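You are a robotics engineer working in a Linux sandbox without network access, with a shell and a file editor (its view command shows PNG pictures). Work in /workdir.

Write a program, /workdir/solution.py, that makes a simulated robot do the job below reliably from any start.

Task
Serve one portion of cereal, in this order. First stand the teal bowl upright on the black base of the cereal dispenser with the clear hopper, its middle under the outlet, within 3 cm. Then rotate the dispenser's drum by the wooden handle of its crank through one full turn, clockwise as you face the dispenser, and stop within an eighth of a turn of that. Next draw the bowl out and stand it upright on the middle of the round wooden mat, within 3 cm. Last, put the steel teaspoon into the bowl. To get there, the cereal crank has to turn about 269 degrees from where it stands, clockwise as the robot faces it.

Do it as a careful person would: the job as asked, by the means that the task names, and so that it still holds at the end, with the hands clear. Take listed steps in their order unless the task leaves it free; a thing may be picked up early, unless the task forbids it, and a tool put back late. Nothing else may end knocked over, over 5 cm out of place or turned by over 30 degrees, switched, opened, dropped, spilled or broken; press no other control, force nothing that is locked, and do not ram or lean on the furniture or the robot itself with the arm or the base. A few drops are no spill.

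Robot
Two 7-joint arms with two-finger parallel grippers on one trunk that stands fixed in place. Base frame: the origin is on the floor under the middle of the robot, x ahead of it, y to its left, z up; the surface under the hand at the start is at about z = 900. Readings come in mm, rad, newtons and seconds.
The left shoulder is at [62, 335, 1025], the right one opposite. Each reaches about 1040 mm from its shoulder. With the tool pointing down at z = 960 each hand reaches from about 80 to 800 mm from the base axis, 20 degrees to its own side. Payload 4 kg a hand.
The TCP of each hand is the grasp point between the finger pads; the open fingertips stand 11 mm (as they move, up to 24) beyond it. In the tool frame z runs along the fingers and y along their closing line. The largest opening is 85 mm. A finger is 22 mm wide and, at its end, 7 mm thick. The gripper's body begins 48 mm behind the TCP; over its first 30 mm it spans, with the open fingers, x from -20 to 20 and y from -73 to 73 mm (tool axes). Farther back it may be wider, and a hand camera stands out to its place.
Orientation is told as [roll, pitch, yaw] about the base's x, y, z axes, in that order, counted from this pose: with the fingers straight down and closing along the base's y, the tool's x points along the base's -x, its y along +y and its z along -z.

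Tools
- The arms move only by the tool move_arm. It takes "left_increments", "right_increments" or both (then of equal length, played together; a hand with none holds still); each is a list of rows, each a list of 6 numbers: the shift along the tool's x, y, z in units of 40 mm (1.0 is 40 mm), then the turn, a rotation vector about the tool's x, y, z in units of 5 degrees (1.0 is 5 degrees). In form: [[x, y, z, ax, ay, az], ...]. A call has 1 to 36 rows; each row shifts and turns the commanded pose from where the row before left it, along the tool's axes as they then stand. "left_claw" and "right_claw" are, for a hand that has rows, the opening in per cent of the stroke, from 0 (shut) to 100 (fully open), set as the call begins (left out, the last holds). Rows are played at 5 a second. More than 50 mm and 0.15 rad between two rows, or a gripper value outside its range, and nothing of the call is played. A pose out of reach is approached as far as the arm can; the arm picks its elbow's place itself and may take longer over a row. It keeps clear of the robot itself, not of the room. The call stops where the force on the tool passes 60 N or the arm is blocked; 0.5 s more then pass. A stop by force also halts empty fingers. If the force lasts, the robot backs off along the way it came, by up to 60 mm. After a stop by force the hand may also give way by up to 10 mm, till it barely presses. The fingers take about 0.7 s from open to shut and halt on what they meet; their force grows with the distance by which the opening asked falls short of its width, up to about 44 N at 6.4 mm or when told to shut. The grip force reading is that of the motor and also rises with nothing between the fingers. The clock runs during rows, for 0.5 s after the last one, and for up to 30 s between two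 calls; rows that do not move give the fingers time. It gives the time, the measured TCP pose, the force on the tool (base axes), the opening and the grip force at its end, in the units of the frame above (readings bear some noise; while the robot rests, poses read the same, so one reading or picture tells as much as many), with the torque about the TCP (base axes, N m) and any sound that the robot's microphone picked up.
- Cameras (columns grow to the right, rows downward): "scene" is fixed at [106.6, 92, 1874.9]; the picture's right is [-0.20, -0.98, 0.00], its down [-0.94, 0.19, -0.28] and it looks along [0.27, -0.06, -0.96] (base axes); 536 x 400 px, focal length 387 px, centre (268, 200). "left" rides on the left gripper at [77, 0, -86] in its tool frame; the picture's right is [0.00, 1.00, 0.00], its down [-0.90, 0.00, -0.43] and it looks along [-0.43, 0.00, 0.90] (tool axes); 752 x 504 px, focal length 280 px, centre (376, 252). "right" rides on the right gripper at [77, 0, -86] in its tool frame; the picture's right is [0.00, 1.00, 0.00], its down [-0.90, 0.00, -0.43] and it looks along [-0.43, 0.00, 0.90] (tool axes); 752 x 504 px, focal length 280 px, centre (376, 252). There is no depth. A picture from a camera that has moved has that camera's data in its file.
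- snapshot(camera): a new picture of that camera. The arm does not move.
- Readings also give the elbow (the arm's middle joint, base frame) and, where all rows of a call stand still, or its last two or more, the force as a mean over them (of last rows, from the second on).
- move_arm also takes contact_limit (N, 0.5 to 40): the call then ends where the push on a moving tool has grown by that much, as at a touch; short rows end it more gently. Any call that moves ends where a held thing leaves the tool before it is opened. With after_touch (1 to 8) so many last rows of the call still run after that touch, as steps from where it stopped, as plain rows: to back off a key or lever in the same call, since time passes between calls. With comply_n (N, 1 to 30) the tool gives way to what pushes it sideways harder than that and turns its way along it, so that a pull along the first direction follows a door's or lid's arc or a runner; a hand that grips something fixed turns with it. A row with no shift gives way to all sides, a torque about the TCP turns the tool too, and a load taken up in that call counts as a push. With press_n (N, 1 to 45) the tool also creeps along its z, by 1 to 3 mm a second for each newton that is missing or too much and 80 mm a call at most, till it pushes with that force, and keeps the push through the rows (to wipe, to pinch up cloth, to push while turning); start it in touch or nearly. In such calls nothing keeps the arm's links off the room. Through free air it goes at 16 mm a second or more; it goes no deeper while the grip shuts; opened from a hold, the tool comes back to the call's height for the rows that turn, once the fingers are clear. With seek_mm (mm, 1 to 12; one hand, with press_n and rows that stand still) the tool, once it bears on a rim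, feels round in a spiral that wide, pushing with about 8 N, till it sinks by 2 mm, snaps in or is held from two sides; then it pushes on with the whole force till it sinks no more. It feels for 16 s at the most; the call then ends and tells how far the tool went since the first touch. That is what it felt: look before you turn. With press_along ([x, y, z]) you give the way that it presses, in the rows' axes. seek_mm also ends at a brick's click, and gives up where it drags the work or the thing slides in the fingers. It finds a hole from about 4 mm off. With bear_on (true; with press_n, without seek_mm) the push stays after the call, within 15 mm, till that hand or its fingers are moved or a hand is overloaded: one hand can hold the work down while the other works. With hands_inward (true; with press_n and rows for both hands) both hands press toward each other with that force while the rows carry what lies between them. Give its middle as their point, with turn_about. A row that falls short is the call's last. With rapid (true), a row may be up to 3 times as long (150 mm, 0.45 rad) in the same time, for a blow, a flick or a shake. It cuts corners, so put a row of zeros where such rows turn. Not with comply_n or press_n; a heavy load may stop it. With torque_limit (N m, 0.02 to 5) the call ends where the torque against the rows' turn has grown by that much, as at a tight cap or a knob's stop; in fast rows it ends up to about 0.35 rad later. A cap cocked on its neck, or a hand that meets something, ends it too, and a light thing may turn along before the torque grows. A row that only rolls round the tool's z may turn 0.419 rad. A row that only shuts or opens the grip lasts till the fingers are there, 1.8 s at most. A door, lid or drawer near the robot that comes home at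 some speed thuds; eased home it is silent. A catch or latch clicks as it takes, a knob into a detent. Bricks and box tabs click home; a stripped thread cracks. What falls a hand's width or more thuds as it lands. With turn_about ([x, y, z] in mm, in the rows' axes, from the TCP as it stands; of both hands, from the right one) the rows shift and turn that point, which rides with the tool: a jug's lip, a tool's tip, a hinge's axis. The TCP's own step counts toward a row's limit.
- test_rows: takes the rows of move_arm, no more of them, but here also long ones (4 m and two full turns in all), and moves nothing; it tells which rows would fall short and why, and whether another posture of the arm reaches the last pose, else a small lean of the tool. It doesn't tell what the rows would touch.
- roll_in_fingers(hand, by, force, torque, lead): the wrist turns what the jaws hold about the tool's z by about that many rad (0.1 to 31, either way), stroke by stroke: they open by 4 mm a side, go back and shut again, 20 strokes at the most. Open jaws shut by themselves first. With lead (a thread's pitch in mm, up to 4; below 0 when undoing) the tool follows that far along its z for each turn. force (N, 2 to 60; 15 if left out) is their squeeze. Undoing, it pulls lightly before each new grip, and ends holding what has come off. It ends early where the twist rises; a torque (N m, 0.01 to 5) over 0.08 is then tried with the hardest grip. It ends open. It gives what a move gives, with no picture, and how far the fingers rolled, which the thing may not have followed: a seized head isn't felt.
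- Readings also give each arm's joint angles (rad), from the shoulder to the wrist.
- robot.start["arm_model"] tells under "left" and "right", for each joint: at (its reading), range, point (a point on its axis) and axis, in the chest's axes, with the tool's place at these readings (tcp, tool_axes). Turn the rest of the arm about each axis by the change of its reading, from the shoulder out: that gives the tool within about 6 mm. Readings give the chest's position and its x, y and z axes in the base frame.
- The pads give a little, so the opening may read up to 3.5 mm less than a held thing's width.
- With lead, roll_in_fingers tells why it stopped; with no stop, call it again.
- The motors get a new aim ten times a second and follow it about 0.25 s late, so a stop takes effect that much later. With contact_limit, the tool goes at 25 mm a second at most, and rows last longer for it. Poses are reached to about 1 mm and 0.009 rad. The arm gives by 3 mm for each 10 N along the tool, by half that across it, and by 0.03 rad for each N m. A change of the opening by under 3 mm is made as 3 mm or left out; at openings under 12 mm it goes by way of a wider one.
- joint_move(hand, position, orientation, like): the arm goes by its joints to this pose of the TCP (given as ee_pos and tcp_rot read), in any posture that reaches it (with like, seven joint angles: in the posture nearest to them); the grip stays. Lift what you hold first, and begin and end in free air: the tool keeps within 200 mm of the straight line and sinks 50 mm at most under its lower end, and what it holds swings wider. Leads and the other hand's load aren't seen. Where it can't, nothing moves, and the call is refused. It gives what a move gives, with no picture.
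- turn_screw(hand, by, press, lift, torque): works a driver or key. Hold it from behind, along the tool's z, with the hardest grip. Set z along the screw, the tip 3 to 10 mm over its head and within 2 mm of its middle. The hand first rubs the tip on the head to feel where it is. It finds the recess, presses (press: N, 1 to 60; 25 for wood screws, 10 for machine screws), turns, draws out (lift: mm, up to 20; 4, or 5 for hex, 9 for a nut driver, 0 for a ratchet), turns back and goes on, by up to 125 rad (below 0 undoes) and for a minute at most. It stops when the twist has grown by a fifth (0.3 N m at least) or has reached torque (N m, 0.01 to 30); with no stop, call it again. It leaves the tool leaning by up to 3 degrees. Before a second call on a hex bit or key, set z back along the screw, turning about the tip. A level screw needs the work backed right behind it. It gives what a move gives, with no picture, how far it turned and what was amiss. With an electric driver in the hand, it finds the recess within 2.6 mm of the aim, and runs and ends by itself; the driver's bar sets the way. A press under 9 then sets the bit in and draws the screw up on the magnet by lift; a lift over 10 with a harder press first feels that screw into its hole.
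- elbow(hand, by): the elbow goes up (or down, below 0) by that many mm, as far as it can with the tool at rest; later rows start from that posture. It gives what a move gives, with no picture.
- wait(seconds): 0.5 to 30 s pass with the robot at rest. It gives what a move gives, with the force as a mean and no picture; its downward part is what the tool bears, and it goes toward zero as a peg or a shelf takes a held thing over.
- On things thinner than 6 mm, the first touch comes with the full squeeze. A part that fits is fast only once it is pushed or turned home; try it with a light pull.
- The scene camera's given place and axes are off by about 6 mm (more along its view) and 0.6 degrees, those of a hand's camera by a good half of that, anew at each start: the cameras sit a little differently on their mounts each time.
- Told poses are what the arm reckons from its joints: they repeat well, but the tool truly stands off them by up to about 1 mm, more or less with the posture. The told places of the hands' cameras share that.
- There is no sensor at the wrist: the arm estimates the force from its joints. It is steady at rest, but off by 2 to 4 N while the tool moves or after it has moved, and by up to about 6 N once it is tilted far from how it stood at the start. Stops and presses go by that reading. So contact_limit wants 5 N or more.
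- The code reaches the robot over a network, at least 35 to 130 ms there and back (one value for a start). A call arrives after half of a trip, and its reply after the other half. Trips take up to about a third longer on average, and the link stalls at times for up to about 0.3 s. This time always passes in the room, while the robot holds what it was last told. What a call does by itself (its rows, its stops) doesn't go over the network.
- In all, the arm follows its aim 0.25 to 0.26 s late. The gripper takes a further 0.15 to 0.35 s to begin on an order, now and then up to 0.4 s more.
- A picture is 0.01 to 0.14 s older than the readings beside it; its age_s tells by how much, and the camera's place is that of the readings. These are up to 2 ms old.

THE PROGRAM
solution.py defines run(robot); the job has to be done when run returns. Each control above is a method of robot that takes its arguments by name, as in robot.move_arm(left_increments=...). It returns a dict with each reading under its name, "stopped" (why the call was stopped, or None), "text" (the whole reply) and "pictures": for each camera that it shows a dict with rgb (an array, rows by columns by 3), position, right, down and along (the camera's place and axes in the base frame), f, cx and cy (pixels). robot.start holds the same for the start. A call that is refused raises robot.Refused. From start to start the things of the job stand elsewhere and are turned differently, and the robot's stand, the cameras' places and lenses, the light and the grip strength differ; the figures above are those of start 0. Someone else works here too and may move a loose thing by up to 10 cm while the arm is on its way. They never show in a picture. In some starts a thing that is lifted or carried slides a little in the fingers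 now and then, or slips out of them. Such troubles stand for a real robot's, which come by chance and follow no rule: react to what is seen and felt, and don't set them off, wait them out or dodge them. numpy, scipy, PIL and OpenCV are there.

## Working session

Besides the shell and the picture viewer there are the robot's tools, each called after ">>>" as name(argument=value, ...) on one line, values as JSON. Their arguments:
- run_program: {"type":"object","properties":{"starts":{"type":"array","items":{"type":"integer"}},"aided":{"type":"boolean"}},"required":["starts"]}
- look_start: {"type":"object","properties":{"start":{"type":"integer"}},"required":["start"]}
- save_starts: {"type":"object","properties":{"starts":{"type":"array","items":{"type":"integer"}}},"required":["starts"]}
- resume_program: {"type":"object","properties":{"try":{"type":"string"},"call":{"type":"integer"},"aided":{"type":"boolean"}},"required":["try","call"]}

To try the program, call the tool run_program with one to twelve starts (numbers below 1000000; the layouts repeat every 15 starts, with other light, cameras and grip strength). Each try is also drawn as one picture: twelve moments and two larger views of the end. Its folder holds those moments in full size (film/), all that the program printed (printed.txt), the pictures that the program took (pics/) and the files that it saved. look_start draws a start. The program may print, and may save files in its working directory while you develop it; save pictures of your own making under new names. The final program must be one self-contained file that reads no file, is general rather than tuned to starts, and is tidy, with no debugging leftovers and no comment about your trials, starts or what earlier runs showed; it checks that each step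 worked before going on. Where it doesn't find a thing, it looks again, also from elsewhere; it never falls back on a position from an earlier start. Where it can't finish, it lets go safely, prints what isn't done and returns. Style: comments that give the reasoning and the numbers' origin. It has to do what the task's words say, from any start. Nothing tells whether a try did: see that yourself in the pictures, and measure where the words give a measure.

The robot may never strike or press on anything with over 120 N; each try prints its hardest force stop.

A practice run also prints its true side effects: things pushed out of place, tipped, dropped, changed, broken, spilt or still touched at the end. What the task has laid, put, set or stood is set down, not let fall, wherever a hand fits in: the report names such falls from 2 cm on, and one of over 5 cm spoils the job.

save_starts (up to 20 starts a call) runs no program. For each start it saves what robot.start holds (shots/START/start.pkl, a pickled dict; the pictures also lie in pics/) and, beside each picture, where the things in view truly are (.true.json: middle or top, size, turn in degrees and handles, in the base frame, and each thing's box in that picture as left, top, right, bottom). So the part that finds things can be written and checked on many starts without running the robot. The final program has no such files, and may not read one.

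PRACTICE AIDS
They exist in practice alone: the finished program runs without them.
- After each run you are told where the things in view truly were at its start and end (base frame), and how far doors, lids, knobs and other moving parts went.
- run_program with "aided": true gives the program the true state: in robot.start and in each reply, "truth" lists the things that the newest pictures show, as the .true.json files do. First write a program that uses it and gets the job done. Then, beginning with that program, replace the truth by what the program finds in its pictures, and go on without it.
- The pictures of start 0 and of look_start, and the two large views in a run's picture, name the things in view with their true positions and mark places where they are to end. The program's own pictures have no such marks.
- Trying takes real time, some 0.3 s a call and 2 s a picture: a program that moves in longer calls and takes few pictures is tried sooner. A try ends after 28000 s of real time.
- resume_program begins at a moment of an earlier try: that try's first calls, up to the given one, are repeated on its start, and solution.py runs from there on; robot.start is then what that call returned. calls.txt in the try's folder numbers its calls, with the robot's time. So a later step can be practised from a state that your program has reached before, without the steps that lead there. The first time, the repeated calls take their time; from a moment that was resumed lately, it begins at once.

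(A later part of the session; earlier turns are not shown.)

```bash
cd /workdir; cat src/c_arm.py
```

```text
# ------------------------------------------------------------------ room and arms

def hand_balls(gap):
    """Balls (x, y, z, radius) in the tool frame that cover the hand behind its finger pads."""
    balls = [(-43, 0, -105, 26), (82, 0, -103, 27)]  # the box at its back and the camera
    balls += [(0, 0, -z, 41) for z in range(118, 310, 32)]
    for side in (-1, 1):
        balls += [(0, side * (gap / 2 + 13), -22, 16), (0, side * (gap / 4 + 39), -46, 14),
                  (0, side * (gap / 9 + 54), -70, 11), (0, side * 22, -78, 22),
                  (62, side * 24, -158, 27)]
    return np.array(balls, float)


class Room:
    """What is known of the things, and how far a set of balls keeps from them."""

    def __init__(self):
        self.top = 900.0  # height of the counter, as the task gives it, until it is measured
        self.dispenser = self.crock = self.press = None  # poses on the counter
        self.crank = None  # angle of the handle
        self.bowl = self.mat = None  # middle of the bowl's foot and of the mat's top

    def blocks(self, with_bowl):
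        """Upright blocks: frame, x range, y range, z range and a radius that rounds them out."""
        blocks = [(shift(-33, 0, 0), 0, 0, 0, 0, 0, 1700, 35),  # the robot's own mast and head
                  (shift(-10, 0, 0), -30, 30, -90, 90, 1520, 1700, 30)]
        if self.dispenser is not None:
            _, y, z = handle_place(self.crank, 0)
            blocks += [(self.dispenser, *block) for block in (
                (BASE_FRONT, BASE_BACK, -BASE_HALF, BASE_HALF, 0, BASE_Z, 0),
                (-30, 117, -30, 30, 136, 195, 8),  # drum housing
                (0, 0, 0, 0, 115, 136, 26),  # outlet
                (HANDLE_ROOT, -38, -13, 13, AXLE_Z - 13, AXLE_Z + 13, 0),  # hub
                (HANDLE_END, HANDLE_ROOT, y - 11, y + 11, z - 11, z + 11, 0),
                (100, 125, -19, 19, 0, 195, 0),  # post
                (0, 0, 0, 0, 195, 222, 48), (0, 0, 0, 0, 222, 360, 65))]  # hopper
        if self.crock is not None:
            blocks += [(self.crock, *block) for block in (
                (0, 0, 0, 0, 130, 362, 112), (-85, 85, -85, 85, 0, 130, 12),  # body and legs
                (-165, -100, 0, 0, 155, 255, 14))]  # spigot
        if self.press is not None:
            blocks += [(self.press, *block) for block in (
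                (-120, 120, -135, 135, 0, 120, 15), (-157, -120, -95, 95, 75, 97, 15))]
        if with_bowl and self.bowl is not None:
            blocks.append((shift(*self.bowl), 0, 0, 0, 0, 0, RIM_Z, RIM_R))
        return blocks

    def clearance(self, centres, radii, with_bowl=True):
        least = math.inf
        for pose, x0, x1, y0, y1, z0, z1, rounding in self.blocks(with_bowl):
            local = (centres - pose[:3, 3]) @ pose[:3, :3]
            out = np.maximum(np.array([x0, y0, z0]) - local, local - np.array([x1, y1, z1]))
            flat = np.hypot(*np.maximum(out[..., :2], 0).T).T - rounding
            away = np.hypot(np.maximum(flat, 0), np.maximum(out[..., 2], 0))
            least = min(least, (away - radii).min())
        return least

    def sweep(self, poses, balls, with_bowl=True):
        """The least clearance of balls that ride on the tool through these poses."""
        poses = np.array(poses)
        centres = balls[:, :3] @ poses[:, :3, :3].transpose(0, 2, 1) + poses[:, None, :3, 3]
        return min(self.clearance(centres, balls[:, 3], with_bowl),
                   (centres[..., 2] - balls[:, 3]).min() - self.top)


class Arm:
    """One arm: its kinematics, its readings and its moves, all by poses in the base frame."""

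    DOWN = np.diag([-1.0, 1.0, -1.0])  # the tool's axes at roll = pitch = yaw = 0
    LINK_BALLS = 16  # so many of the arm's balls, the first ones, cover upper arm and forearm

    def __init__(self, robot, side):
        self.robot, self.side = robot, side
        self.sign = 1 if side == "left" else -1
        model, chest = robot.start["arm_model"][side], np.array(robot.start["chest position"])
        self.zero, self.limits = np.array(model["at"]), np.array(model["range"])
        self.points = np.array(model["point"]) + chest
        self.axes = np.array([unit(axis) for axis in model["axis"]])
        self.tool = frame(model["tcp"] + chest, model["tool_axes"][2], model["tool_axes"][0])
        self.read(robot.start)

    def read(self, reply):
        self.pose = shift(*reply[self.side + "_ee_pos"])
        angles = reply[self.side + "_tcp_rot"]
        self.pose[:3, :3] = Rotation.from_euler("xyz", angles).as_matrix() @ self.DOWN
        self.joints = np.array(reply[self.side + "_joint angles"])
        self.gap = reply[self.side + "_finger_gap"]

    def chain(self, joints):
        """The tool's pose, and a point on each joint's axis with that axis."""
        pose, points, axes = np.eye(4), [], []
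        for point, axis, angle in zip(self.points, self.axes, joints - self.zero):
            points.append(carry(pose, point))
            axes.append(pose[:3, :3] @ axis)
            pose = pose @ shift(*point) @ turn(axis, angle) @ shift(*-point)
        return pose @ self.tool, np.array(points), np.array(axes)

    def balls(self, joints):
        """Centres and radii of balls that cover the whole arm, fingertips included."""
        pose, points, _ = self.chain(joints)
        links = np.vstack([np.linspace(points[1], points[3], 9),
                           np.linspace(points[3], points[5], 7)])
        hand = np.vstack([hand_balls(self.gap), [0, 0, 0, 28]])
        return (np.vstack([links, carry(pose, hand[:, :3])]),
                np.concatenate([np.full(len(links), 50.0), hand[:, 3]]))

    def margin(self, joints):
        return min((joints - self.limits[:, 0]).min(), (self.limits[:, 1] - joints).min())

    def solve(self, joints, target):
        """The joints that reach the target by the least change (damped least squares), or None."""
        for _ in range(12):
            pose, points, axes = self.chain(joints)
            # 300 mm, the length of the hand, weigh as much as one rad.
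            error = np.concatenate([(target - pose)[:3, 3] / 300,
                                    rotation_vector(target[:3, :3] @ pose[:3, :3].T)])
            if np.linalg.norm(error) < 0.004:
                return joints
            slopes = np.vstack([np.cross(axes, pose[:3, 3] - points).T / 300, axes.T])
            joints = joints + slopes.T @ np.linalg.solve(slopes @ slopes.T + 1e-3 * np.eye(6), error)
        return None

    def postures(self, target):
        """Elbow-up postures for a pose, the most comfortable first."""
        shoulder = self.points[1]
        upper, fore, hand = np.linalg.norm(
            np.diff([*self.points[[1, 3, 5]], self.tool[:3, 3]], axis=0), axis=1)
        wrist = carry(target, [0, 0, -hand])
        reach = np.linalg.norm(wrist - shoulder)
        if not upper - fore < reach < upper + fore - 10:
            return []
        line = frame(shoulder, wrist - shoulder, UP)
        along = (reach ** 2 + upper ** 2 - fore ** 2) / (2 * reach)
        height = math.sqrt(upper ** 2 - along ** 2)
        found = []
        for swivel in np.radians([4, -20, 25, -45, 45]):
            # Shoulder and wrist are taken as ball joints (z-y-z angles); solve() does the rest.
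            elbow = carry(line, [height * cos(swivel), height * sin(swivel), along])
            first, second = unit(elbow - shoulder), unit(wrist - elbow)
            hinge = np.cross(first, second)
            upper_axes = frame(elbow, first, np.cross(hinge, first))[:3, :3]
            fore_axes = frame(elbow, second, np.cross(hinge, second))[:3, :3]
            a = Rotation.from_matrix(upper_axes).as_euler("ZYZ")
            if abs(a[2]) > pi / 2:
                a = wrap(a * [1, -1, 1] + [pi, 0, pi])
            b = Rotation.from_matrix(fore_axes.T @ target[:3, :3] * [-1, -1, 1]).as_euler("ZYZ")
            for c in (b, wrap(b * [1, -1, 1] + [pi, 0, pi])):
                seed = np.array([-a[0], a[1], a[2], math.acos(first @ second), *c])
                seed[::2] *= self.sign
                joints = self.solve(seed, target)
                if joints is not None and self.margin(joints) > 0.1:
                    effort = 0.2 * abs(joints - self.joints).max() + 0.5 * abs(swivel)
                    found.append((effort - min(self.margin(joints), 0.5), joints))
        return [joints for _, joints in sorted(found, key=lambda item: item[0])]

    def follow(self, joints, poses, margin):
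        """The postures along a path, or None if a joint comes within the margin of its limit."""
        track = []
        for pose in poses:
            joints = self.solve(joints, pose)
            if joints is None or self.margin(joints) < margin:
                return None
            track.append(joints)
        return track

    def swing(self, joints):
        """Go by the joints into this posture."""
        pose = self.chain(joints)[0]
        angles = Rotation.from_matrix(pose[:3, :3] @ self.DOWN).as_euler("xyz")
        try:
            reply = self.robot.joint_move(hand=self.side, position=pose[:3, 3].tolist(),
                                          orientation=angles.tolist(), like=joints.tolist())
        except self.robot.Refused as refusal:
            raise Trouble(f"the {self.side} arm cannot swing there ({refusal})") from None
        self.read(reply)
        if reply["stopped"]:
            raise Trouble(f"the {self.side} arm was stopped ({reply['stopped']})")

    def rows(self, poses):
        """The tool-frame increments that lead from where the tool is through the poses."""
        steps = [np.linalg.inv(a) @ b for a, b in zip([self.pose, *poses], poses)]
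        return [(step[:3, 3] / 40).tolist() + (np.degrees(rotation_vector(step)) / 5).tolist()
                for step in steps]

    def reaches(self, path):
        """Whether the robot itself finds the whole path in reach; it takes 36 rows to test."""
        picks = np.unique(np.linspace(0, len(path) - 1, 36).round().astype(int))
        rows = self.rows([path[index] for index in picks])
        return len(path) == 1 or "every row is in reach" in self.robot.test_rows(
            **{self.side + "_increments": rows})["text"]

    def move(self, poses, step=35.0, gap=None, rest=2, touch=None, strict=True):
        """Go straight through the poses, then rest some rows. With touch (N), tell if it was felt."""
        poses = straight([self.pose, *poses], step, 0.13)
        rows = self.rows(poses) + [[0.0] * 6] * rest
        options = {} if touch is None else {"contact_limit": touch}
        if gap is not None:
            options[self.side + "_claw"] = 100 * gap / STROKE
        for first in range(0, len(rows), 36):
            reply = self.robot.move_arm(**{self.side + "_increments": rows[first:first + 36]}, **options)
            self.read(reply)
            if reply["stopped"] and touch is not None:
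                return True
            if reply["stopped"]:
                raise Trouble(f"the {self.side} arm was stopped ({reply['stopped']})")
        if strict and poses and np.linalg.norm((self.pose - poses[-1])[:3, 3]) > 12:
            raise Trouble(f"the {self.side} arm fell short of its aim")
        return False

    def fingers(self, gap):
        """Set the opening. Six rows and the call's end cover the gripper's 0.75 s lag and 0.7 s run."""
        self.move([], gap=gap, rest=6)
```

```bash
cd /workdir; cat src/d_job.py
```

```text
# ------------------------------------------------------------------ the job

ATTEMPTS = 6  # per step
LANE = -175.0  # here, in front of the dispenser, the bowl's rim is clear of the base and crank
CARRY_Z = BASE_Z + 9  # the bowl travels just high enough to clear the base and the mat
# Held level, the bowl would bring the hand's upper knuckle against the drum housing. Tipped
# 12 degrees toward the hand it leaves about 20 mm there, and its far rim passes under the outlet.
TIP = radians(12)
BOWL_GAP, CRANK_GAP, SPOON_GAP = 40.0, 52.0, 28.0  # openings before the grip
SPOON_HOLD = 70.0  # the spoon is held here, from its tip: the fingers then still fit in the bowl
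EMPTY_GAP = 1.2  # shut fingers read 0 when empty, 2.7 on the bowl's wall and 7 on the spoon


def rim_grip(side, tip=0.0):
    """The tool in the frame of a bowl whose x axis points to the hand; side is the camera's.

    The pads take the top 26 mm of the wall, whose middle lies at radius 64.6 and height 47.3.
    """
    along = -np.array([sin(WALL_LEAN + tip), 0, cos(WALL_LEAN + tip)])
    return frame(np.array([64.6, 0, 47.3]) - (TIPS - 13) * along, along, side * Y)


def bowl_at(x, y, z, yaw, tip):
    """A bowl that would stand at x, y, z, tipped about the edge of its foot toward the hand."""
    return standing(x, y, z, yaw) @ shift(FOOT_R, 0, 0) @ turn(Y, tip) @ shift(-FOOT_R, 0, 0)


def spoon_at(x, y, z, yaw, rise):
    """The spoon's frame moved to where it is held, with its handle raised by an angle."""
    return standing(x, y, z, yaw) @ turn(Y, -rise)


def backed(pose, distance):
    return pose @ shift(0, 0, -distance)


def raised(pose, height):
    return shift(0, 0, height) @ pose


class Job:
    def __init__(self, robot):
        self.robot = robot
        self.room = Room()
        self.arms = Arm(robot, "left"), Arm(robot, "right")
        self.eyes = Eyes(robot, self.room, self.arms)
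        self.survey_views = []
        self.crank_start = None

    # ---------------------------------------------------------- getting about

    def other(self, arm):
        return self.arms[arm is self.arms[0]]

    def clearances(self, arm, track, with_bowl=True, count=None):
        """For each posture, how far the arm (or its first balls) keeps from room and other arm."""
        others, other_radii = self.other(arm).balls(self.other(arm).joints)
        result = []
        for joints in track:
            centres, radii = (part[:count] for part in arm.balls(joints))
            between = np.linalg.norm(centres[:, None] - others, axis=2) - radii[:, None] - other_radii
            result.append(min(self.room.clearance(centres, radii, with_bowl), between.min(),
                              (centres[:, 2] - radii).min() - self.room.top))
        return result

    def rest_pose(self, arm):
        """High over the counter's front, aside, the camera turned to the middle of the work."""
        return (shift(300, arm.sign * 330, self.room.top + 400) @ turn(UP, -arm.sign * radians(25))
                @ turn(Y, -radians(25)) @ turn(UP, arm.sign * pi / 2) @ turn(Y, pi))

    def route(self, arm, goal):
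        """Postures that lead clear of everything to the goal, straight or by a stop; or None."""
        lifted = [arm.solve(joints, raised(arm.chain(joints)[0], 130)) for joints in (arm.joints, goal)]
        rest = next(iter(arm.postures(self.rest_pose(arm))), None)
        for stops in ([], lifted[1:], lifted[:1], lifted, [rest], [lifted[0], rest, lifted[1]]):
            if any(stop is None or arm.margin(stop) < 0.05 for stop in stops):
                continue
            legs = list(zip([arm.joints, *stops], [*stops, goal]))
            free = self.clearances(arm, np.vstack([np.linspace(a, b, 12) for a, b in legs]))
            if min(free) > min(35, free[0] - 3, free[-1] - 3):
                # In pieces of 0.8 rad a joint move has no cause to leave the way checked here.
                return [joints for a, b in legs for joints in
                        np.linspace(a, b, 2 + int(abs(b - a)[:6].max() / 0.8))[1:]]
        return None

    def begin(self, options, need=15.0):
        """Bring a hand to the start of the first option (arm, path, ...) that it can follow whole."""
        for margin in (0.25, 0.06):
            for option in itertools.islice(options(), 120):
                arm, path = option[:2]
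                for joints in arm.postures(path[0])[:4]:
                    track = arm.follow(joints, path, margin)
                    if not track or self.clearances(arm, track[:1])[0] < need:
                        continue
                    route = (min(self.clearances(arm, track[::3], False, Arm.LINK_BALLS)) > 20
                             and self.route(arm, joints))
                    if not route:
                        continue
                    for stop in route:
                        arm.swing(stop)
                    if arm.reaches(path):
                        return option
                    break
        raise Trouble("no way was found that the arms can go")

    def go(self, arm, pose):
        if np.linalg.norm(arm.pose - pose) > 5:
            self.begin(lambda: [(arm, [pose])])

    def rest(self, *arms):
        for arm in arms or self.arms:
            self.go(arm, self.rest_pose(arm))

    def withdraw(self, arm):
        """Draw the open fingers back off what they held, then out by the roomiest way."""
        first = backed(arm.pose, 38)
        ways = [UP, -arm.pose[:3, 2], UP - arm.pose[:3, 2]]
        if self.room.dispenser is not None:
            ways += [unit(way) - self.room.dispenser[:3, 0] for way in ways]
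        best, balls = None, hand_balls(arm.gap)
        for way in ways:
            path = straight([arm.pose, first, shift(*110 * unit(way)) @ first], 20, 1)
            room = sum(min(self.room.sweep([pose], balls), 60) for pose in path)
            if arm.follow(arm.joints, path, 0.03) and (best is None or room > best[0]):
                best = room, path
        arm.move(best[1] if best else [first], step=25)

    def look_at(self, target, distance, directions, arms=None):
        """A picture of the target from the first (azimuth, elevation) that a hand can take up."""
        def options():
            for azimuth, elevation in directions:
                toward = carry(turn(UP, azimuth) @ turn(Y, -elevation), X)
                sight = frame(target + distance * toward, -toward, carry(turn(UP, azimuth + pi / 2), X))
                for arm in arms or sorted(self.arms, key=lambda arm: -arm.sign * target[1]):
                    # Turned 10 degrees, the target lies mid-way in what the fingers leave free.
                    poses = [sight @ turn(UP, roll) @ turn(Y, radians(10)) @ shift(*-HAND_CAMERA)
                             for roll in np.arange(6) * pi / 3]
                    for pose in sorted(poses, key=lambda pose: -pose[:3, 0] @ arm.pose[:3, 0]):
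                        yield arm, [pose]
        return self.eyes.look(self.begin(options, need=35.0)[0].side)

    # ---------------------------------------------------------- finding things

    def survey(self):
        """Look over the counter from several poses, calibrate, and find what stands on it."""
        room, eyes = self.room, self.eyes
        views = eyes.first_views()
        for arm in self.arms:
            # 400 mm up the hands are above everything on the counter, whose tallest is 362.
            x, y, _ = arm.pose[:3, 3]
            lifted = shift(min(x, 330) - x, 0, 0) @ raised(arm.pose, room.top + 400 - arm.pose[2, 3])
            arm.move([shift(0, 0, 60) @ arm.pose, lifted], rest=0, strict=False)
        for arm in self.arms:
            self.rest(arm)
        for arm in self.arms:
            for x, y, lean, yaw in ((320, 150, 24, 20), (400, 110, 15, 90)):
                self.go(arm, shift(x, arm.sign * y, room.top + 400) @ turn(Y, -radians(lean))
                        @ turn(UP, arm.sign * radians(yaw)) @ turn(Y, pi))
                views += eyes.look(arm.side)
            self.rest(arm)
        views += eyes.look("left", "right", "scene")
        eyes.calibrate(views)
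        self.survey_views = views
        room.dispenser, room.crank = eyes.dispenser(views)
        room.crock, room.press = eyes.crock(views), eyes.press(views)
        self.crank_start = room.crank
        self.measure_dispenser()
        self.crank_start = room.crank

    def measure_dispenser(self):
        """Look at the dispenser from front left and front right; returns these views."""
        room, views = self.room, []
        front = math.atan2(*-room.dispenser[1::-1, 0])
        for arm in self.arms:
            directions = [(front - arm.sign * radians(azimuth), radians(elevation))
                          for elevation in (40, 50, 30) for azimuth in (35, 20, 50, 5)]
            views += self.look_at(carry(room.dispenser, [-60, 0, 80]), 320, directions, [arm])
            self.rest(arm)
        room.dispenser, room.crank = self.eyes.dispenser(views, room.dispenser)
        return views

    def find(self, finder, name):
        """Find a thing with both hands at rest; failing that, from further places."""
        self.rest()
        views = self.eyes.look("left", "right", "scene")
        found = finder(views)
        for x, y in ((-230, 0), (-260, 250), (-260, -250), (-30, 0)):
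            if found is not None:
                break
            front = math.atan2(*-self.room.dispenser[1::-1, 0])
            directions = [(front + radians(turned), radians(55)) for turned in (0, 30, -30)]
            views += self.look_at(carry(self.room.dispenser, [x, y, 0]), 400, directions)
            self.rest()
            found = finder(views)
        if found is None:
            raise Trouble(f"the {name} is nowhere to be seen")
        return found

    def find_bowl(self):
        bowl = self.find(self.eyes.bowl, "bowl")
        self.room.bowl = bowl[:3, 3]
        return bowl

    # ---------------------------------------------------------- the bowl

    def at_dispenser(self, place):
        x, y, _ = carry(np.linalg.inv(self.room.dispenser), place)
        return x > LANE + 20 and abs(y) < BASE_HALF + FOOT_R

    def bowl_holds(self, arm, side, place):
        """The ways (cost, yaw, tip) in which a hand has room to hold a bowl standing there."""
        front = math.atan2(*-self.room.dispenser[1::-1, 0])
        under = self.at_dispenser(place)
        holds, balls = [], hand_balls(BOWL_GAP)
        for turned, tip in itertools.product(np.radians(range(-130, 131, 10)), (0, TIP)[:1 + under]):
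            open_hand = standing(*place, front + turned) @ rim_grip(side, tip)
            lifted = raised(bowl_at(*place, front + turned, tip) @ rim_grip(side), 9)
            free = self.room.sweep([lifted, open_hand, backed(open_hand, 40)], balls, False)
            postures = arm.postures(open_hand) if free > 4 else []
            if postures:
                # From the front the hand stays clear of things at the sides that it has not seen.
                cost = 0.6 * abs(turned) - min(free, 25) / 8 - 2 * min(arm.margin(postures[0]), 0.4)
                holds.append((cost, front + turned, tip))
        return holds

    def bowl_keys(self, source, target, first, last, via):
        """Key rows of a carry: in and out of the dispenser straight, between them by a via."""
        room, height = self.room, self.room.top + CARRY_Z
        lanes = []
        for place, hold in ((source, first), (target, last)):
            y = carry(np.linalg.inv(room.dispenser), place)[1]
            lanes.append([[*carry(room.dispenser, [LANE, y, 0])[:2], height, *hold]]
                         if self.at_dispenser(place) else [])
        if lanes[0] and lanes[1] and first == last:
            lanes = [[], []]
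        middle = [] if via is None else [[*carry(room.dispenser, via)[:2], height,
                                          (first[0] + last[0]) / 2, 0]]
        return [[*source[:2], height, *first], *lanes[0], *middle, *lanes[1], [*target[:2], height, *last]]

    def bowl_options(self, source, target):
        pairs = []
        for arm, side in itertools.product(self.arms, (1, -1)):
            for a, b in itertools.product(*(self.bowl_holds(arm, side, place) for place in (source, target))):
                if abs(a[1] - b[1]) < radians(150):
                    pairs.append((a[0] + b[0] + 0.5 * abs(a[1] - b[1]), arm, side, a[1:], b[1:]))
        pairs.sort(key=lambda pair: pair[0])
        rim = np.column_stack([ring(RIM_R - 3, RIM_Z - 3, 16), np.full(16, 3)])
        vias = [None] + [(x, y, 0) for x in (-210, -260, -310, -350) for y in (110, 0, -110)]

        def options():
            for _, arm, side, first, last in pairs[:400]:
                grip, balls = rim_grip(side), hand_balls(0)
                for via in vias:
                    keys = self.bowl_keys(source, target, first, last, via)
                    bowls = [bowl_at(*key) for key in blend(keys, 25, 0.15)]
                    free = [min(self.room.sweep(part, rim, False),
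                                self.room.sweep([bowl @ grip for bowl in part], balls, False))
                            for part in (bowls, bowls[:1], bowls[-1:])]
                    if free[0] > min(20, free[1] - 3, free[2] - 3):
                        hand = standing(*source, first[0]) @ rim_grip(side, first[1])
                        above = raised(backed(hand, 90), 0 if first[1] else 40)
                        path = straight([above, above, backed(hand, 45), hand, bowls[0] @ grip], 40, 0.15)
                        yield arm, path + [bowl @ grip for bowl in bowls], side, first, last, via
                        break
        return options

    def bowl_in_hand(self, arm, side):
        """The tool's pose in the frame of the bowl that it holds, measured afresh."""
        if arm.gap < EMPTY_GAP:
            raise Trouble("the bowl is not in the fingers")
        bowl = self.eyes.held_bowl(self.eyes.look(arm.side), arm.pose @ np.linalg.inv(rim_grip(side)))
        if bowl is None:
            raise Trouble("the bowl is not seen in the fingers")
        bowl = frame(bowl[:3, 3], bowl[:3, 2], arm.pose[:3, 3] - bowl[:3, 3])
        return np.linalg.inv(bowl) @ arm.pose

    def move_bowl(self, target, renew):
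        """Take the bowl by its rim and stand it at the target; renew() gives the target afresh."""
        room = self.room
        bowl = self.find_bowl()
        for _ in range(4):
            source = room.bowl
            arm, _, side, first, last, via = self.begin(self.bowl_options(source, target))
            arm.fingers(BOWL_GAP)
            views = []
            # Someone may move the bowl while the hand comes: look from afar and from close by.
            for distance in (None, 45):
                hand = frame(bowl[:3, 3], bowl[:3, 2], carry(turn(UP, first[0]), X)) @ rim_grip(side, first[1])
                if distance:
                    arm.move([backed(hand, distance)], step=25)
                views += self.eyes.look(arm.side)
                seen = self.eyes.bowl(views[-1:], bowl)
                if seen is None or apart(seen[:3, 3], source) > 15:
                    break
                bowl = seen
            else:
                break
            if distance:
                self.withdraw(arm)
            bowl = self.find_bowl()
        else:
            raise Trouble("the bowl does not stay where it was seen")
        hand = frame(bowl[:3, 3], bowl[:3, 2], carry(turn(UP, first[0]), X)) @ rim_grip(side, first[1])
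        try:
            if arm.move([hand], step=12, touch=10):
                raise Trouble("the fingers met something above the bowl's rim")
            arm.fingers(0)
            if arm.gap < EMPTY_GAP:
                raise Trouble("the fingers shut beside the bowl's rim")
            room.bowl = None
            keys = self.bowl_keys(bowl[:3, 3], target, first, last, via)
            grip = rim_grip(side)
            arm.move([bowl_at(*keys[0]) @ grip], step=7)
            # The bowl may slide in the fingers, so it is measured before every leg.
            for index in range(1, len(keys)):
                grip = self.bowl_in_hand(arm, side)
                if index == len(keys) - 1:
                    keys[-1][:2] = (target := renew(target))[:2]
                arm.move([bowl_at(*key) @ grip for key in blend(keys[index - 1:index + 1], 18, 0.07)], step=19)
            grip = self.bowl_in_hand(arm, side)
            arm.move([raised(bowl_at(*target, *last) @ grip, 6)], step=8)
            self.set_down(arm, 14)
            room.bowl = target
            arm.move([standing(*target, last[0]) @ rim_grip(side, last[1])], step=6, rest=0)
        except Trouble:
            self.free_bowl(arm)
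            raise
        finally:
            self.withdraw(arm)

    def set_down(self, arm, depth):
        """Lower what is held until it is felt to stand, by at most the depth, and let go."""
        arm.move([raised(arm.pose, -depth)], step=2.5, rest=0, touch=5)
        arm.fingers(BOWL_GAP)

    def free_bowl(self, arm):
        """After trouble: stand the bowl, if it is still held, on level ground, and open the hand."""
        if EMPTY_GAP < arm.gap < 15:
            x = carry(np.linalg.inv(self.room.dispenser), arm.pose[:3, 3])[0]
            if self.at_dispenser(arm.pose[:3, 3] + RIM_R * self.room.dispenser[:3, 0]):
                way = min(0, LANE - FOOT_R - x) * self.room.dispenser[:3, 0]
                arm.move([shift(*way) @ arm.pose], step=12, touch=20)
            self.set_down(arm, CARRY_Z + 15)
        arm.fingers(BOWL_GAP)

    def bowl_under_outlet(self):
        self.move_bowl(carry(self.room.dispenser, [0, 0, BASE_Z]), lambda target: target)
        self.rest()
        bowl = self.eyes.bowl(self.measure_dispenser())
        self.check_bowl(bowl, carry(self.room.dispenser, [0, 0, BASE_Z]), 15, "the outlet")

    def check_bowl(self, bowl, place, tolerance, name):
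        if bowl is None:
            raise Trouble("the bowl is not to be seen")
        self.room.bowl = bowl[:3, 3]
        off, tilt = apart(bowl[:3, 3], place), math.degrees(math.acos(min(1, bowl[2, 2])))
        if off > tolerance or tilt > 6:
            raise Trouble(f"the bowl stands {off:.0f} mm from {name} and leans {tilt:.0f} degrees")
        print(f"The bowl stands {off:.0f} mm from {name}.")

    def place_on_mat(self, mat):
        """The mat's middle, or up to 12 mm off it where the rim would come too near a neighbour."""
        rim = np.column_stack([ring(RIM_R - 3, RIM_Z - 3, 24), np.full(24, 3)])
        places = [mat + offset for radius in (0, 6, 12) for offset in ring(radius, 0, 8)]
        return max(places, key=lambda place: min(self.room.sweep([raised(shift(*place), 11)], rim, False), 18)
                   - 0.3 * apart(place, mat))

    def bowl_onto_mat(self):
        room = self.room
        room.mat = self.find(self.eyes.mat, "mat")

        def renew(target):
            mat = self.eyes.mat(self.eyes.look("left", "right", "scene"), room.mat)
            if mat is None or apart(mat, room.mat) < 10:
                return target
            room.mat = mat
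            return self.place_on_mat(mat)
        self.move_bowl(self.place_on_mat(room.mat), renew)
        self.check_mat()

    def check_mat(self):
        room = self.room
        self.rest()
        views = self.eyes.look("left", "right", "scene")
        mat = self.eyes.mat(views, room.mat)
        room.mat = room.mat if mat is None else mat
        self.check_bowl(self.eyes.bowl(views), room.mat, 22, "the mat's middle")

    # ---------------------------------------------------------- the crank

    def crank_pose(self, angle, roll):
        """The tool round the handle's outer 33 mm, turning with it. At roll 0 the camera lies
        outward and the fingers shut along the handle's way."""
        outward = handle_place(angle + roll, 0) - AXLE_Z * UP
        return self.room.dispenser @ frame(handle_place(angle, HANDLE_END + 10), X, outward)

    def crank_arc(self, goal, roll):
        count = 2 + int(abs(goal - self.room.crank) / 0.1)
        return [self.crank_pose(angle, roll) for angle in np.linspace(self.room.crank, goal, count)]

    def crank_done(self):
        """How far the crank has come from its first stand, counted from -45 to 315 degrees."""
        return (self.room.crank - self.crank_start + pi / 4) % (2 * pi) - pi / 4

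    def turn_crank(self):
        room = self.room
        self.rest()
        left_to_turn = CRANK_TURN - self.crank_done()

        def options():
            for off, half, arm in itertools.product((0, -15, 15, -30, 30, -45, 45, -70, 70), (0, 180), self.arms[::-1]):
                roll = radians(off + half)
                arc = self.crank_arc(room.crank + left_to_turn, roll)
                ends = backed(arc[0], 90), backed(arc[-1], 90)
                # The hand's own grip on the handle is no collision: only its body counts.
                if room.sweep(arc + list(ends), hand_balls(CRANK_GAP)[hand_balls(0)[:, 2] < -30]) > 8:
                    yield arm, [ends[0], backed(arc[0], 45), *arc[::2], arc[-1], ends[1]], roll
        arm, _, roll = self.begin(options)
        arm.fingers(CRANK_GAP)
        self.eyes.look(arm.side, self.other(arm).side)
        arc = self.crank_arc(room.crank + left_to_turn, roll)
        try:
            arm.move([backed(arc[0], 45)], rest=0)
            if arm.move([arc[0]], step=12, touch=8):
                raise Trouble("the fingers met the crank before they were round its handle")
            # The handle is 20 mm thick; a little under that gives the lightest grip, about 20 N.
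            arm.fingers(17.5)
            if not 18.5 < arm.gap < 26:
                raise Trouble("the fingers did not shut on the crank's handle")
            arm.move(arc)
            room.crank += left_to_turn
        finally:
            arm.fingers(CRANK_GAP)
            arm.move([backed(arm.pose, 90)], step=20)
            self.rest()
            self.eyes.bowl(self.measure_dispenser())
        done = math.degrees(self.crank_done())
        if abs(self.crank_done() - CRANK_TURN) > radians(15):
            raise Trouble(f"the crank has turned {done:.0f} degrees")
        print(f"The crank has turned {done:.0f} degrees.")

    # ---------------------------------------------------------- the spoon

    def spoon_keys(self, spoon, yaw):
        """Key rows from the counter into the bowl: low across, level over the rim, then head down.

        In the end the head is at the bottom and the handle, rising by 30 degrees, 3 mm over the rim.
        """
        room = self.room
        held, first = carry(spoon, [SPOON_HOLD, 0, 0]), math.atan2(*spoon[1::-1, 0])
        inside = carry(standing(*room.bowl, yaw), [38, 0, 0])
        # 45 mm clears the low things on a counter, such as a brush.
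        low, high = room.top + 45, room.bowl[2] + RIM_Z + 9
        keys = [[*held, first, 0]]
        if apart(held, room.bowl) > 180:
            near = room.bowl[:2] + 170 * unit((held - room.bowl)[:2])
            keys += [[*held[:2], low, first, 0], [*near, low, yaw, 0], [*near, high, yaw, 0]]
        else:
            keys += [[*held[:2], high, first, 0]]
        return keys + [[*inside[:2], high, yaw, 0], [*inside[:2], room.bowl[2] + 44, yaw, radians(30)]]

    def spoon_options(self, spoon):
        first = math.atan2(*spoon[1::-1, 0])
        choices, balls = [], hand_balls(SPOON_GAP)
        for side, lean in itertools.product((1, -1), np.radians([0, 12, -12, 24, -24])):
            # The lower corner of the 22 mm wide fingertips comes to the counter.
            grip = (shift(0, 0, 11 * abs(sin(lean))) @ turn(Y, lean) @ frame((0, 0, TIPS), -UP, side * X))
            hand = spoon @ shift(SPOON_HOLD, 0, 0) @ grip
            above = raised(hand, 110)
            at_spoon = self.room.sweep([hand, raised(hand, 55), above], balls)
            for arm in self.arms if at_spoon > 3 else ():
                if not (arm.postures(hand) and arm.postures(above)):
                    continue
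                for yaw in first + np.radians(range(-240, 241, 20)):
                    end = spoon_at(*self.spoon_keys(spoon, yaw)[-1]) @ grip
                    at_bowl = self.room.sweep([end, raised(end, 25)], balls, False)
                    if at_bowl > 10 and arm.postures(end):
                        cost = (0.4 * abs(yaw - first) + 6 * abs(lean) + 2 * (1 + end[2, 2])
                                - min(at_spoon, 25) / 6 - min(at_bowl, 40) / 20)
                        choices.append((cost, arm, grip, yaw, min(at_spoon, at_bowl)))
        choices.sort(key=lambda choice: choice[0])

        def options():
            for _, arm, grip, yaw, at_ends in choices:
                path = [spoon_at(*key) @ grip for key in blend(self.spoon_keys(spoon, yaw), 35, 0.2)]
                if self.room.sweep(path, balls, False) > min(20, at_ends - 3):
                    yield arm, [raised(path[0], 110), raised(path[0], 55), *path], grip, yaw
        return options

    def spoon_into_bowl(self):
        room = self.room
        self.rest()
        spoon = self.eyes.spoon(self.eyes.look("left", "right", "scene"))
        for _ in range(4):
            arm, path, grip, yaw = self.begin(self.spoon_options(spoon))
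            arm.fingers(SPOON_GAP)
            planned = spoon
            for height in (None, 50):
                if height:
                    arm.move([raised(spoon @ shift(SPOON_HOLD, 0, 0) @ grip, height)], step=25)
                spoon = self.eyes.spoon(self.eyes.look(arm.side), spoon)
                if np.linalg.norm(spoon - planned) > 12:
                    break
            else:
                break
            arm.move([path[0]])
        yaw += math.atan2(*spoon[1::-1, 0]) - math.atan2(*planned[1::-1, 0])
        keys = self.spoon_keys(spoon, yaw)
        hand = spoon_at(*keys[0]) @ grip
        try:
            arm.move([raised(hand, 9)], step=15)
            touched = arm.move([raised(hand, -5)], step=1.5, rest=0, touch=5)
            sunk = arm.pose[2, 3] - hand[2, 3]
            log('touch', touched, sunk)
            arm.move([raised(arm.pose, 1.5)], rest=1)
            arm.fingers(0)
            self.eyes.look(arm.side)
            if not 3 < arm.gap < 14:
                raise Trouble("the fingers did not shut on the spoon's handle")
            arm.move([spoon_at(*key) @ grip for key in blend(keys[:2], 8, 0.1)])
            self.eyes.look(arm.side, self.other(arm).side)
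            arm.move([spoon_at(*key) @ grip for key in blend(keys[1:-1], 25, 0.12)])
            self.eyes.look(arm.side, self.other(arm).side)
            touched = arm.move([spoon_at(*key) @ grip for key in blend(keys[-2:], 4, 0.07)], touch=6)
            self.eyes.look(arm.side)
            arm.fingers(20)
            self.eyes.look(arm.side)
        finally:
            arm.fingers(20)
            self.withdraw(arm)
        self.eyes.look(arm.side)
        for arm in self.arms:
            self.rest()
            back = math.atan2(*(arm.points[1] - room.bowl)[1::-1])
            self.look_at(room.bowl + 30 * UP, 280, [(back + radians(a), radians(e)) for e in (70, 60, 50) for a in (0, 30, -30)], [arm])
        self.rest()


def run(robot):
    job = Job(robot)
    steps = (("look over the counter", job.survey),
             ("stand the bowl under the outlet", job.bowl_under_outlet),
             ("turn the crank", job.turn_crank),
             ("stand the bowl on the mat", job.bowl_onto_mat),
             ("put the spoon into the bowl", job.spoon_into_bowl))
    for index, (name, step) in enumerate(steps):
        for _ in range(ATTEMPTS):
            try:
                log('STEP', name)
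                step()
                break
            except Trouble as trouble:
                print(f"Trying to {name}: {trouble}.")
                log('TROUBLE', trouble)
        else:
            print("Not done:", "; ".join(name for name, _ in steps[index:]))
            return
    print("Done.")
```

```bash
cd /workdir; cat src/b_stub.py src/z_debug.py dev/fake.py dev/vis.py summ.py mont.py
```

```text
HAND_CAMERA = np.array([77.0, 0.0, -86.0])
class Eyes:
    def __init__(s,robot,room,arms): s.robot,s.room,s.arms=robot,room,arms; s.T={}; s.note(robot.start)
    def note(s,r):
        for t in r['truth']: s.T[t['name']]=t
    def first_views(s): return [1,2]
    def look(s,*cams):
        for c in cams: s.note(s.robot.snapshot(camera=c))
        return list(cams)
    def calibrate(s,v): pass
    def dispenser(s,v,g=None):
        t=s.T['spot under the cereal dispenser']; c=s.T['cereal crank']
        return standing(*t['top'][:2],900,radians(t['yaw']+90)),radians(c['now'])
    def crock(s,v):
        t=s.T['water crock']; return standing(*t['centre'][:2],900,radians(t['yaw']+90))@shift(31,0,0)
    def press(s,v):
        t=s.T.get('sandwich press plate')
        return t and standing(*t['handles'][0][:2],900,radians(s.T['water crock']['yaw']+90))@shift(160,0,0)
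    def bowl(s,v,g=None):
        t=s.T['cereal bowl']; return shift(*t['centre'][:2],t['foot_top_z'][0])
    def held_bowl(s,v,g): return g
    def mat(s,v,g=None): return np.array([*s.T['trivet']['centre'][:2],910.])
    def spoon(s,v,g=None):
        t=s.T['teaspoon']; return standing(*t['centre'][:2],900,radians(t['yaw']+180))@shift(-64,0,0)




# ---- development wrapper
import json, time, sys
def log(*a):
    with open('log.txt','a') as f: print(*a,file=f)
class Spy:
    def __init__(s,r): s.r=r; s.start=r.start; s.Refused=r.Refused; s.n=0; s.t0=time.time(); s.last=r.start
    def __getattr__(s,name):
        def call(**k):
            s.n+=1
            who=' '.join(f.f_code.co_name for f in [sys._getframe(i) for i in (3,2)])
            try: r=getattr(s.r,name)(**k)
            except s.Refused as e:
                log(s.n,name,'REFUSED',e); raise
            if name=='snapshot':
                p=r['pictures'][k['camera']]
                with open('views.jsonl','a') as f:
                    f.write(json.dumps(dict(n=s.n,camera=k['camera'],who=who,step=getattr(log,'step',''),position=list(map(float,p['position'])),truth=r.get('truth'),
                        state={a:b for a,b in s.last.items() if a.startswith(('left_','right_')) or a=='t'}))+'\n')
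                T={t['name']:t for t in r.get('truth') or []}
                log(s.n,'snap',k['camera'],*[(n[-5:],T[n]['centre'],T[n].get('tilt',T[n].get('now'))) for n in ('cereal bowl','teaspoon') if n in T])
            elif name=='test_rows': log(s.n,'test',r['text'][:300])
            else:
                s.last=r; h=k.get('hand') or ('left' if 'left_increments' in k else 'right')
                log(s.n,name,who,h,'t',r['t'],'real',round(time.time()-s.t0),r[h+'_ee_pos'],'F',r[h+'_ft_force'],'gap',r[h+'_finger_gap'],'q',np.round(r[h+'_joint angles'],1).tolist(),
                    ('dq %.2f'%abs(np.array(k['like'])-r[h+'_joint angles']).max()) if 'like' in k else '',(r['stopped'] or '')[:110],*[f'{a}={b}' for a,b in r.items() if 'sound' in a or 'heard' in a])
            return r
        return call
_run=run
def run(robot): _run(Spy(robot))
"""Kinematic stand-in for the robot, to check the planner offline with the truth stub."""
import sys,pickle,json,os,time,numpy as np
os.chdir('/tmp'); G={}; exec(open('/workdir/solution.py').read(),G)
from scipy.spatial.transform import Rotation
class Fake:
    class Refused(Exception): pass
    def __init__(s,n):
        s.start=pickle.load(open(f'/workdir/shots/{n}/start.pkl','rb')); T={}
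        for c in ['scene','left','right']:
            for t in json.load(open(f'/workdir/shots/{n}/pics/000_{c}.true.json'))['things']: T.setdefault(t['name'],t)
        sp=T['crock spigot']; yaw=T['spot under the cereal dispenser']['yaw']; F=G['standing'](*sp['pivot'][:2],0,np.radians(yaw+90))
        T['water crock']=dict(name='water crock',centre=G['carry'](F,[129,0,0]),yaw=yaw); T['sandwich press plate']=dict(name='sandwich press plate',handles=[G['carry'](F,[-27,680,0])])
        s.T=T; s.start['truth']=list(T.values()); s.state={k:v for k,v in s.start.items() if k not in('pictures','text')}
        s.A={h:G['Arm'](s,h) for h in ('left','right')}; s.held=None
    def put(s,h,q):
        P=s.A[h].chain(q)[0]; s.state=dict(s.state)
        s.state[h+'_joint angles']=q.tolist(); s.state[h+'_ee_pos']=P[:3,3].round(1).tolist(); s.state[h+'_tcp_rot']=Rotation.from_matrix(P[:3,:3]@np.diag([-1,1,-1])).as_euler('xyz').tolist(); s.A[h].read(s.state)
    def joint_move(s,hand,position,orientation,like): s.put(hand,np.array(like)); return s.state
    def test_rows(s,**k): return {'text':'every row is in reach'}
    def snapshot(s,camera): return dict(truth=list(s.T.values()),pictures={camera:dict(position=[0,0,0])})
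    def move_arm(s,**k):
        h='left' if 'left_increments' in k else 'right'; a=s.A[h]; P=a.pose; q=a.joints
        for r in k[h+'_increments']:
            assert np.linalg.norm(r[:3])*40<=50 and np.radians(np.linalg.norm(r[3:])*5)<=.15
            D=np.eye(4); D[:3,3]=np.array(r[:3])*40; D[:3,:3]=Rotation.from_rotvec(np.radians(r[3:])*5).as_matrix(); P=P@D
            n=a.solve(q,P); q=q if n is None else n
        s.put(h,q)
        if h+'_claw' in k:
            g=k[h+'_claw']*.85; z=a.pose[2,3]
            if g==0 and z>935: g=2.7; s.held=True
            elif g==0: g=7
            elif g<19: g=20; s.T['cereal crank']['now']=360
            elif s.held:
                s.held=None; c=a.pose[:3,3]+68*G['unit'](a.pose[:3,2]*[1,1,0]); s.T['cereal bowl'].update(centre=c,foot_top_z=[911])
            s.state[h+'_finger_gap']=g
        return s.state
for n in map(int,sys.argv[1:]):
    if os.path.exists('log.txt'): os.remove('log.txt')
    print('==',n); t=time.time(); J=G['Job']; ob=J.begin
    def b(self,o,need=15.,ob=ob):
        t=time.time(); r=ob(self,o,need)
        if len(r)>2: print('   ',r[0].side,[np.degrees(x).round().tolist() if isinstance(x,(float,tuple)) and len(np.atleast_1d(x))<3 else (np.degrees(np.arcsin(x[0,2])).round(),x[0,0].round()) if isinstance(x,np.ndarray) else x for x in r[2:]],'%.1fs'%(time.time()-t))
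        return r
    J.begin=b; G['ATTEMPTS']=1; G['run'](Fake(n)); J.begin=ob; print('   %.1f s'%(time.time()-t), open('log.txt').read().count('joint_move'),'swings')
import numpy as np, json, cv2
def load(path):
    d=json.load(open(path+'.json')); d={k:np.array(v) if isinstance(v,list) else v for k,v in d.items()}
    d['rgb']=cv2.imread(path+'.png')[:,:,::-1].copy(); return d
def proj(p,X):
    D=np.asarray(X,float)-p['position']; z=D@p['along']
    return np.stack([p['cx']+p['f']*(D@p['right'])/z,p['cy']+p['f']*(D@p['down'])/z],-1)
def plane(p,o,a,b,ra,rb,res=0.4,grid=20,gain=1.0):
    A=np.arange(ra[0],ra[1],res); B=np.arange(rb[1],rb[0],-res)
    X=np.array(o,float)+A[None,:,None]*np.array(a,float)+B[:,None,None]*np.array(b,float)
    uv=proj(p,X).astype(np.float32)-0.5
    im=cv2.remap(p['rgb'],uv[...,0],uv[...,1],cv2.INTER_CUBIC)
    im=(255*(im/255.)**gain).astype(np.uint8); ov=im.copy()
    for v in range(int(np.ceil(ra[0]/grid))*grid,int(ra[1]),grid):
        c=int((v-ra[0])/res); cv2.line(ov,(c,0),(c,len(B)),(0,255,0),1); cv2.putText(im,str(v),(c+1,12),0,.38,(255,255,0)); cv2.putText(ov,str(v),(c+1,12),0,.38,(255,255,0))
    for v in range(int(np.ceil(rb[0]/grid))*grid,int(rb[1]),grid):
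        c=int((rb[1]-v)/res); cv2.line(ov,(0,c),(len(A),c),(0,255,0),1); cv2.putText(im,str(v),(0,c-2),0,.38,(255,255,0)); cv2.putText(ov,str(v),(0,c-2),0,.38,(255,255,0))
    return cv2.addWeighted(im,.7,ov,.3,0)
def save(name,ims,cols=None):
    cols=cols or len(ims); h=max(i.shape[0] for i in ims); w=max(i.shape[1] for i in ims)
    W=np.zeros((h*((len(ims)+cols-1)//cols),w*cols,3),np.uint8)
    for k,i in enumerate(ims):
        if i.ndim==2: i=np.dstack([i]*3)
        W[(k//cols)*h:(k//cols)*h+i.shape[0],(k%cols)*w:(k%cols)*w+i.shape[1]]=i
    cv2.imwrite('/workdir/pics/'+name+'.png',W[:,:,::-1])
import json,pickle,sys
for s in map(int,sys.argv[1:]):
    T={}
    for c in ['scene','left','right']:
        for t in json.load(open(f'shots/{s}/pics/000_{c}.true.json'))['things']:
            T.setdefault(t['name'],t)
    d=pickle.load(open(f'shots/{s}/start.pkl','rb'))
    print('==',s,d['left_ee_pos'],d['right_ee_pos'],d['left_tcp_rot'],d['chest position'],d['pictures']['scene']['position'],d['pictures']['scene']['along'],d['pictures']['scene']['f'],d['pictures']['left']['f'])
    for n,t in T.items():
        t=dict(t); t.pop('box',None); t.pop('name'); t.pop('tilt',None); t.pop('moves',None); t.pop('shut_open',None)
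        print('  ',n,t)
import sys
from PIL import Image
cols=int(sys.argv[1]); sc=float(sys.argv[2]); fs=sys.argv[3:]
ims=[Image.open(f).convert('RGB') for f in fs]
w=int(max(i.width for i in ims)*sc); h=int(max(i.height for i in ims)*sc)
W=Image.new('RGB',(w*cols,h*((len(ims)+cols-1)//cols)))
for k,i in enumerate(ims): W.paste(i.resize((int(i.width*sc),int(i.height*sc)),Image.LANCZOS),((k%cols)*w,(k//cols)*h))
W.save('/workdir/pics/m.png')
```

```bash
cd /workdir; sed -i "s/or a=='t'}))+'\\\\n')/or a=='t'}),default=lambda a:a.tolist())+'\\\\n')/" src/z_debug.py; grep -n "default" src/z_debug.py; cat > mk.sh <<'E'
#!/bin/bash
# usage: mk.sh stub|eyes
cd /workdir
case $1 in
 stub) cat src/a_head.py src/b_stub.py src/c_arm.py src/d_job.py src/z_debug.py > solution.py;;
 eyes) cat src/a_head.py src/b_eyes.py src/c_arm.py src/d_job.py src/z_debug.py > solution.py;;
 final) cat src/a_head.py src/b_eyes.py src/c_arm.py src/d_job.py > solution.py;;
esac
E
chmod +x mk.sh; ./mk.sh stub; timeout 560 python3 dev/fake.py 0 1 2 3 4 5 6 7
```

```text
20:                        state={a:b for a,b in s.last.items() if a.startswith(('left_','right_')) or a=='t'}),default=lambda a:a.tolist())+'\n')
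== 0
    left [1, [-280.0, 0.0], [-270.0, 12.0], None] 0.8s
The bowl stands 12 mm from the outlet.
Trying to turn the crank: no way was found that the arms can go.
Not done: turn the crank; stand the bowl on the mat; put the spoon into the bowl
   5.2 s 36 swings
== 1
    left [-1, [-270.0, 0.0], [-270.0, 12.0], None] 1.8s
The bowl stands 12 mm from the outlet.
Trying to turn the crank: no way was found that the arms can go.
Not done: turn the crank; stand the bowl on the mat; put the spoon into the bowl
   5.0 s 32 swings
== 2
    left [1, [-180.0, 0.0], [-270.0, 12.0], None] 0.3s
The bowl stands 12 mm from the outlet.
Trying to turn the crank: no way was found that the arms can go.
Not done: turn the crank; stand the bowl on the mat; put the spoon into the bowl
   3.3 s 44 swings
== 3
    left [1, [-180.0, 0.0], [-250.0, 12.0], None] 0.7s
The bowl stands 12 mm from the outlet.
    right [180.0] 1.1s
The crank has turned 269 degrees.
    left [-1, [-240.0, 12.0], [-180.0, 0.0], None] 2.8s
The bowl stands 1 mm from the mat's middle.
    right [(np.float64(0.0), np.float64(-1.0)), -20.0] 0.0s
Done.
   8.4 s 65 swings
== 4
    right [-1, [-160.0, 0.0], [-110.0, 12.0], None] 0.6s
The bowl stands 12 mm from the outlet.
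Trying to turn the crank: no way was found that the arms can go.
Not done: turn the crank; stand the bowl on the mat; put the spoon into the bowl
   3.6 s 44 swings
== 5
    left [-1, [-180.0, 0.0], [-270.0, 12.0], (-210, 0, 0)] 0.1s
The bowl stands 12 mm from the outlet.
Trying to turn the crank: no way was found that the arms can go.
Not done: turn the crank; stand the bowl on the mat; put the spoon into the bowl
   3.2 s 32 swings
== 6
Trying to stand the bowl under the outlet: no way was found that the arms can go.
Not done: stand the bowl under the outlet; turn the crank; stand the bowl on the mat; put the spoon into the bowl
   1.1 s 23 swings
== 7
Trying to stand the bowl under the outlet: no way was found that the arms can go.
Not done: stand the bowl under the outlet; turn the crank; stand the bowl on the mat; put the spoon into the bowl
   1.1 s 26 swings
```

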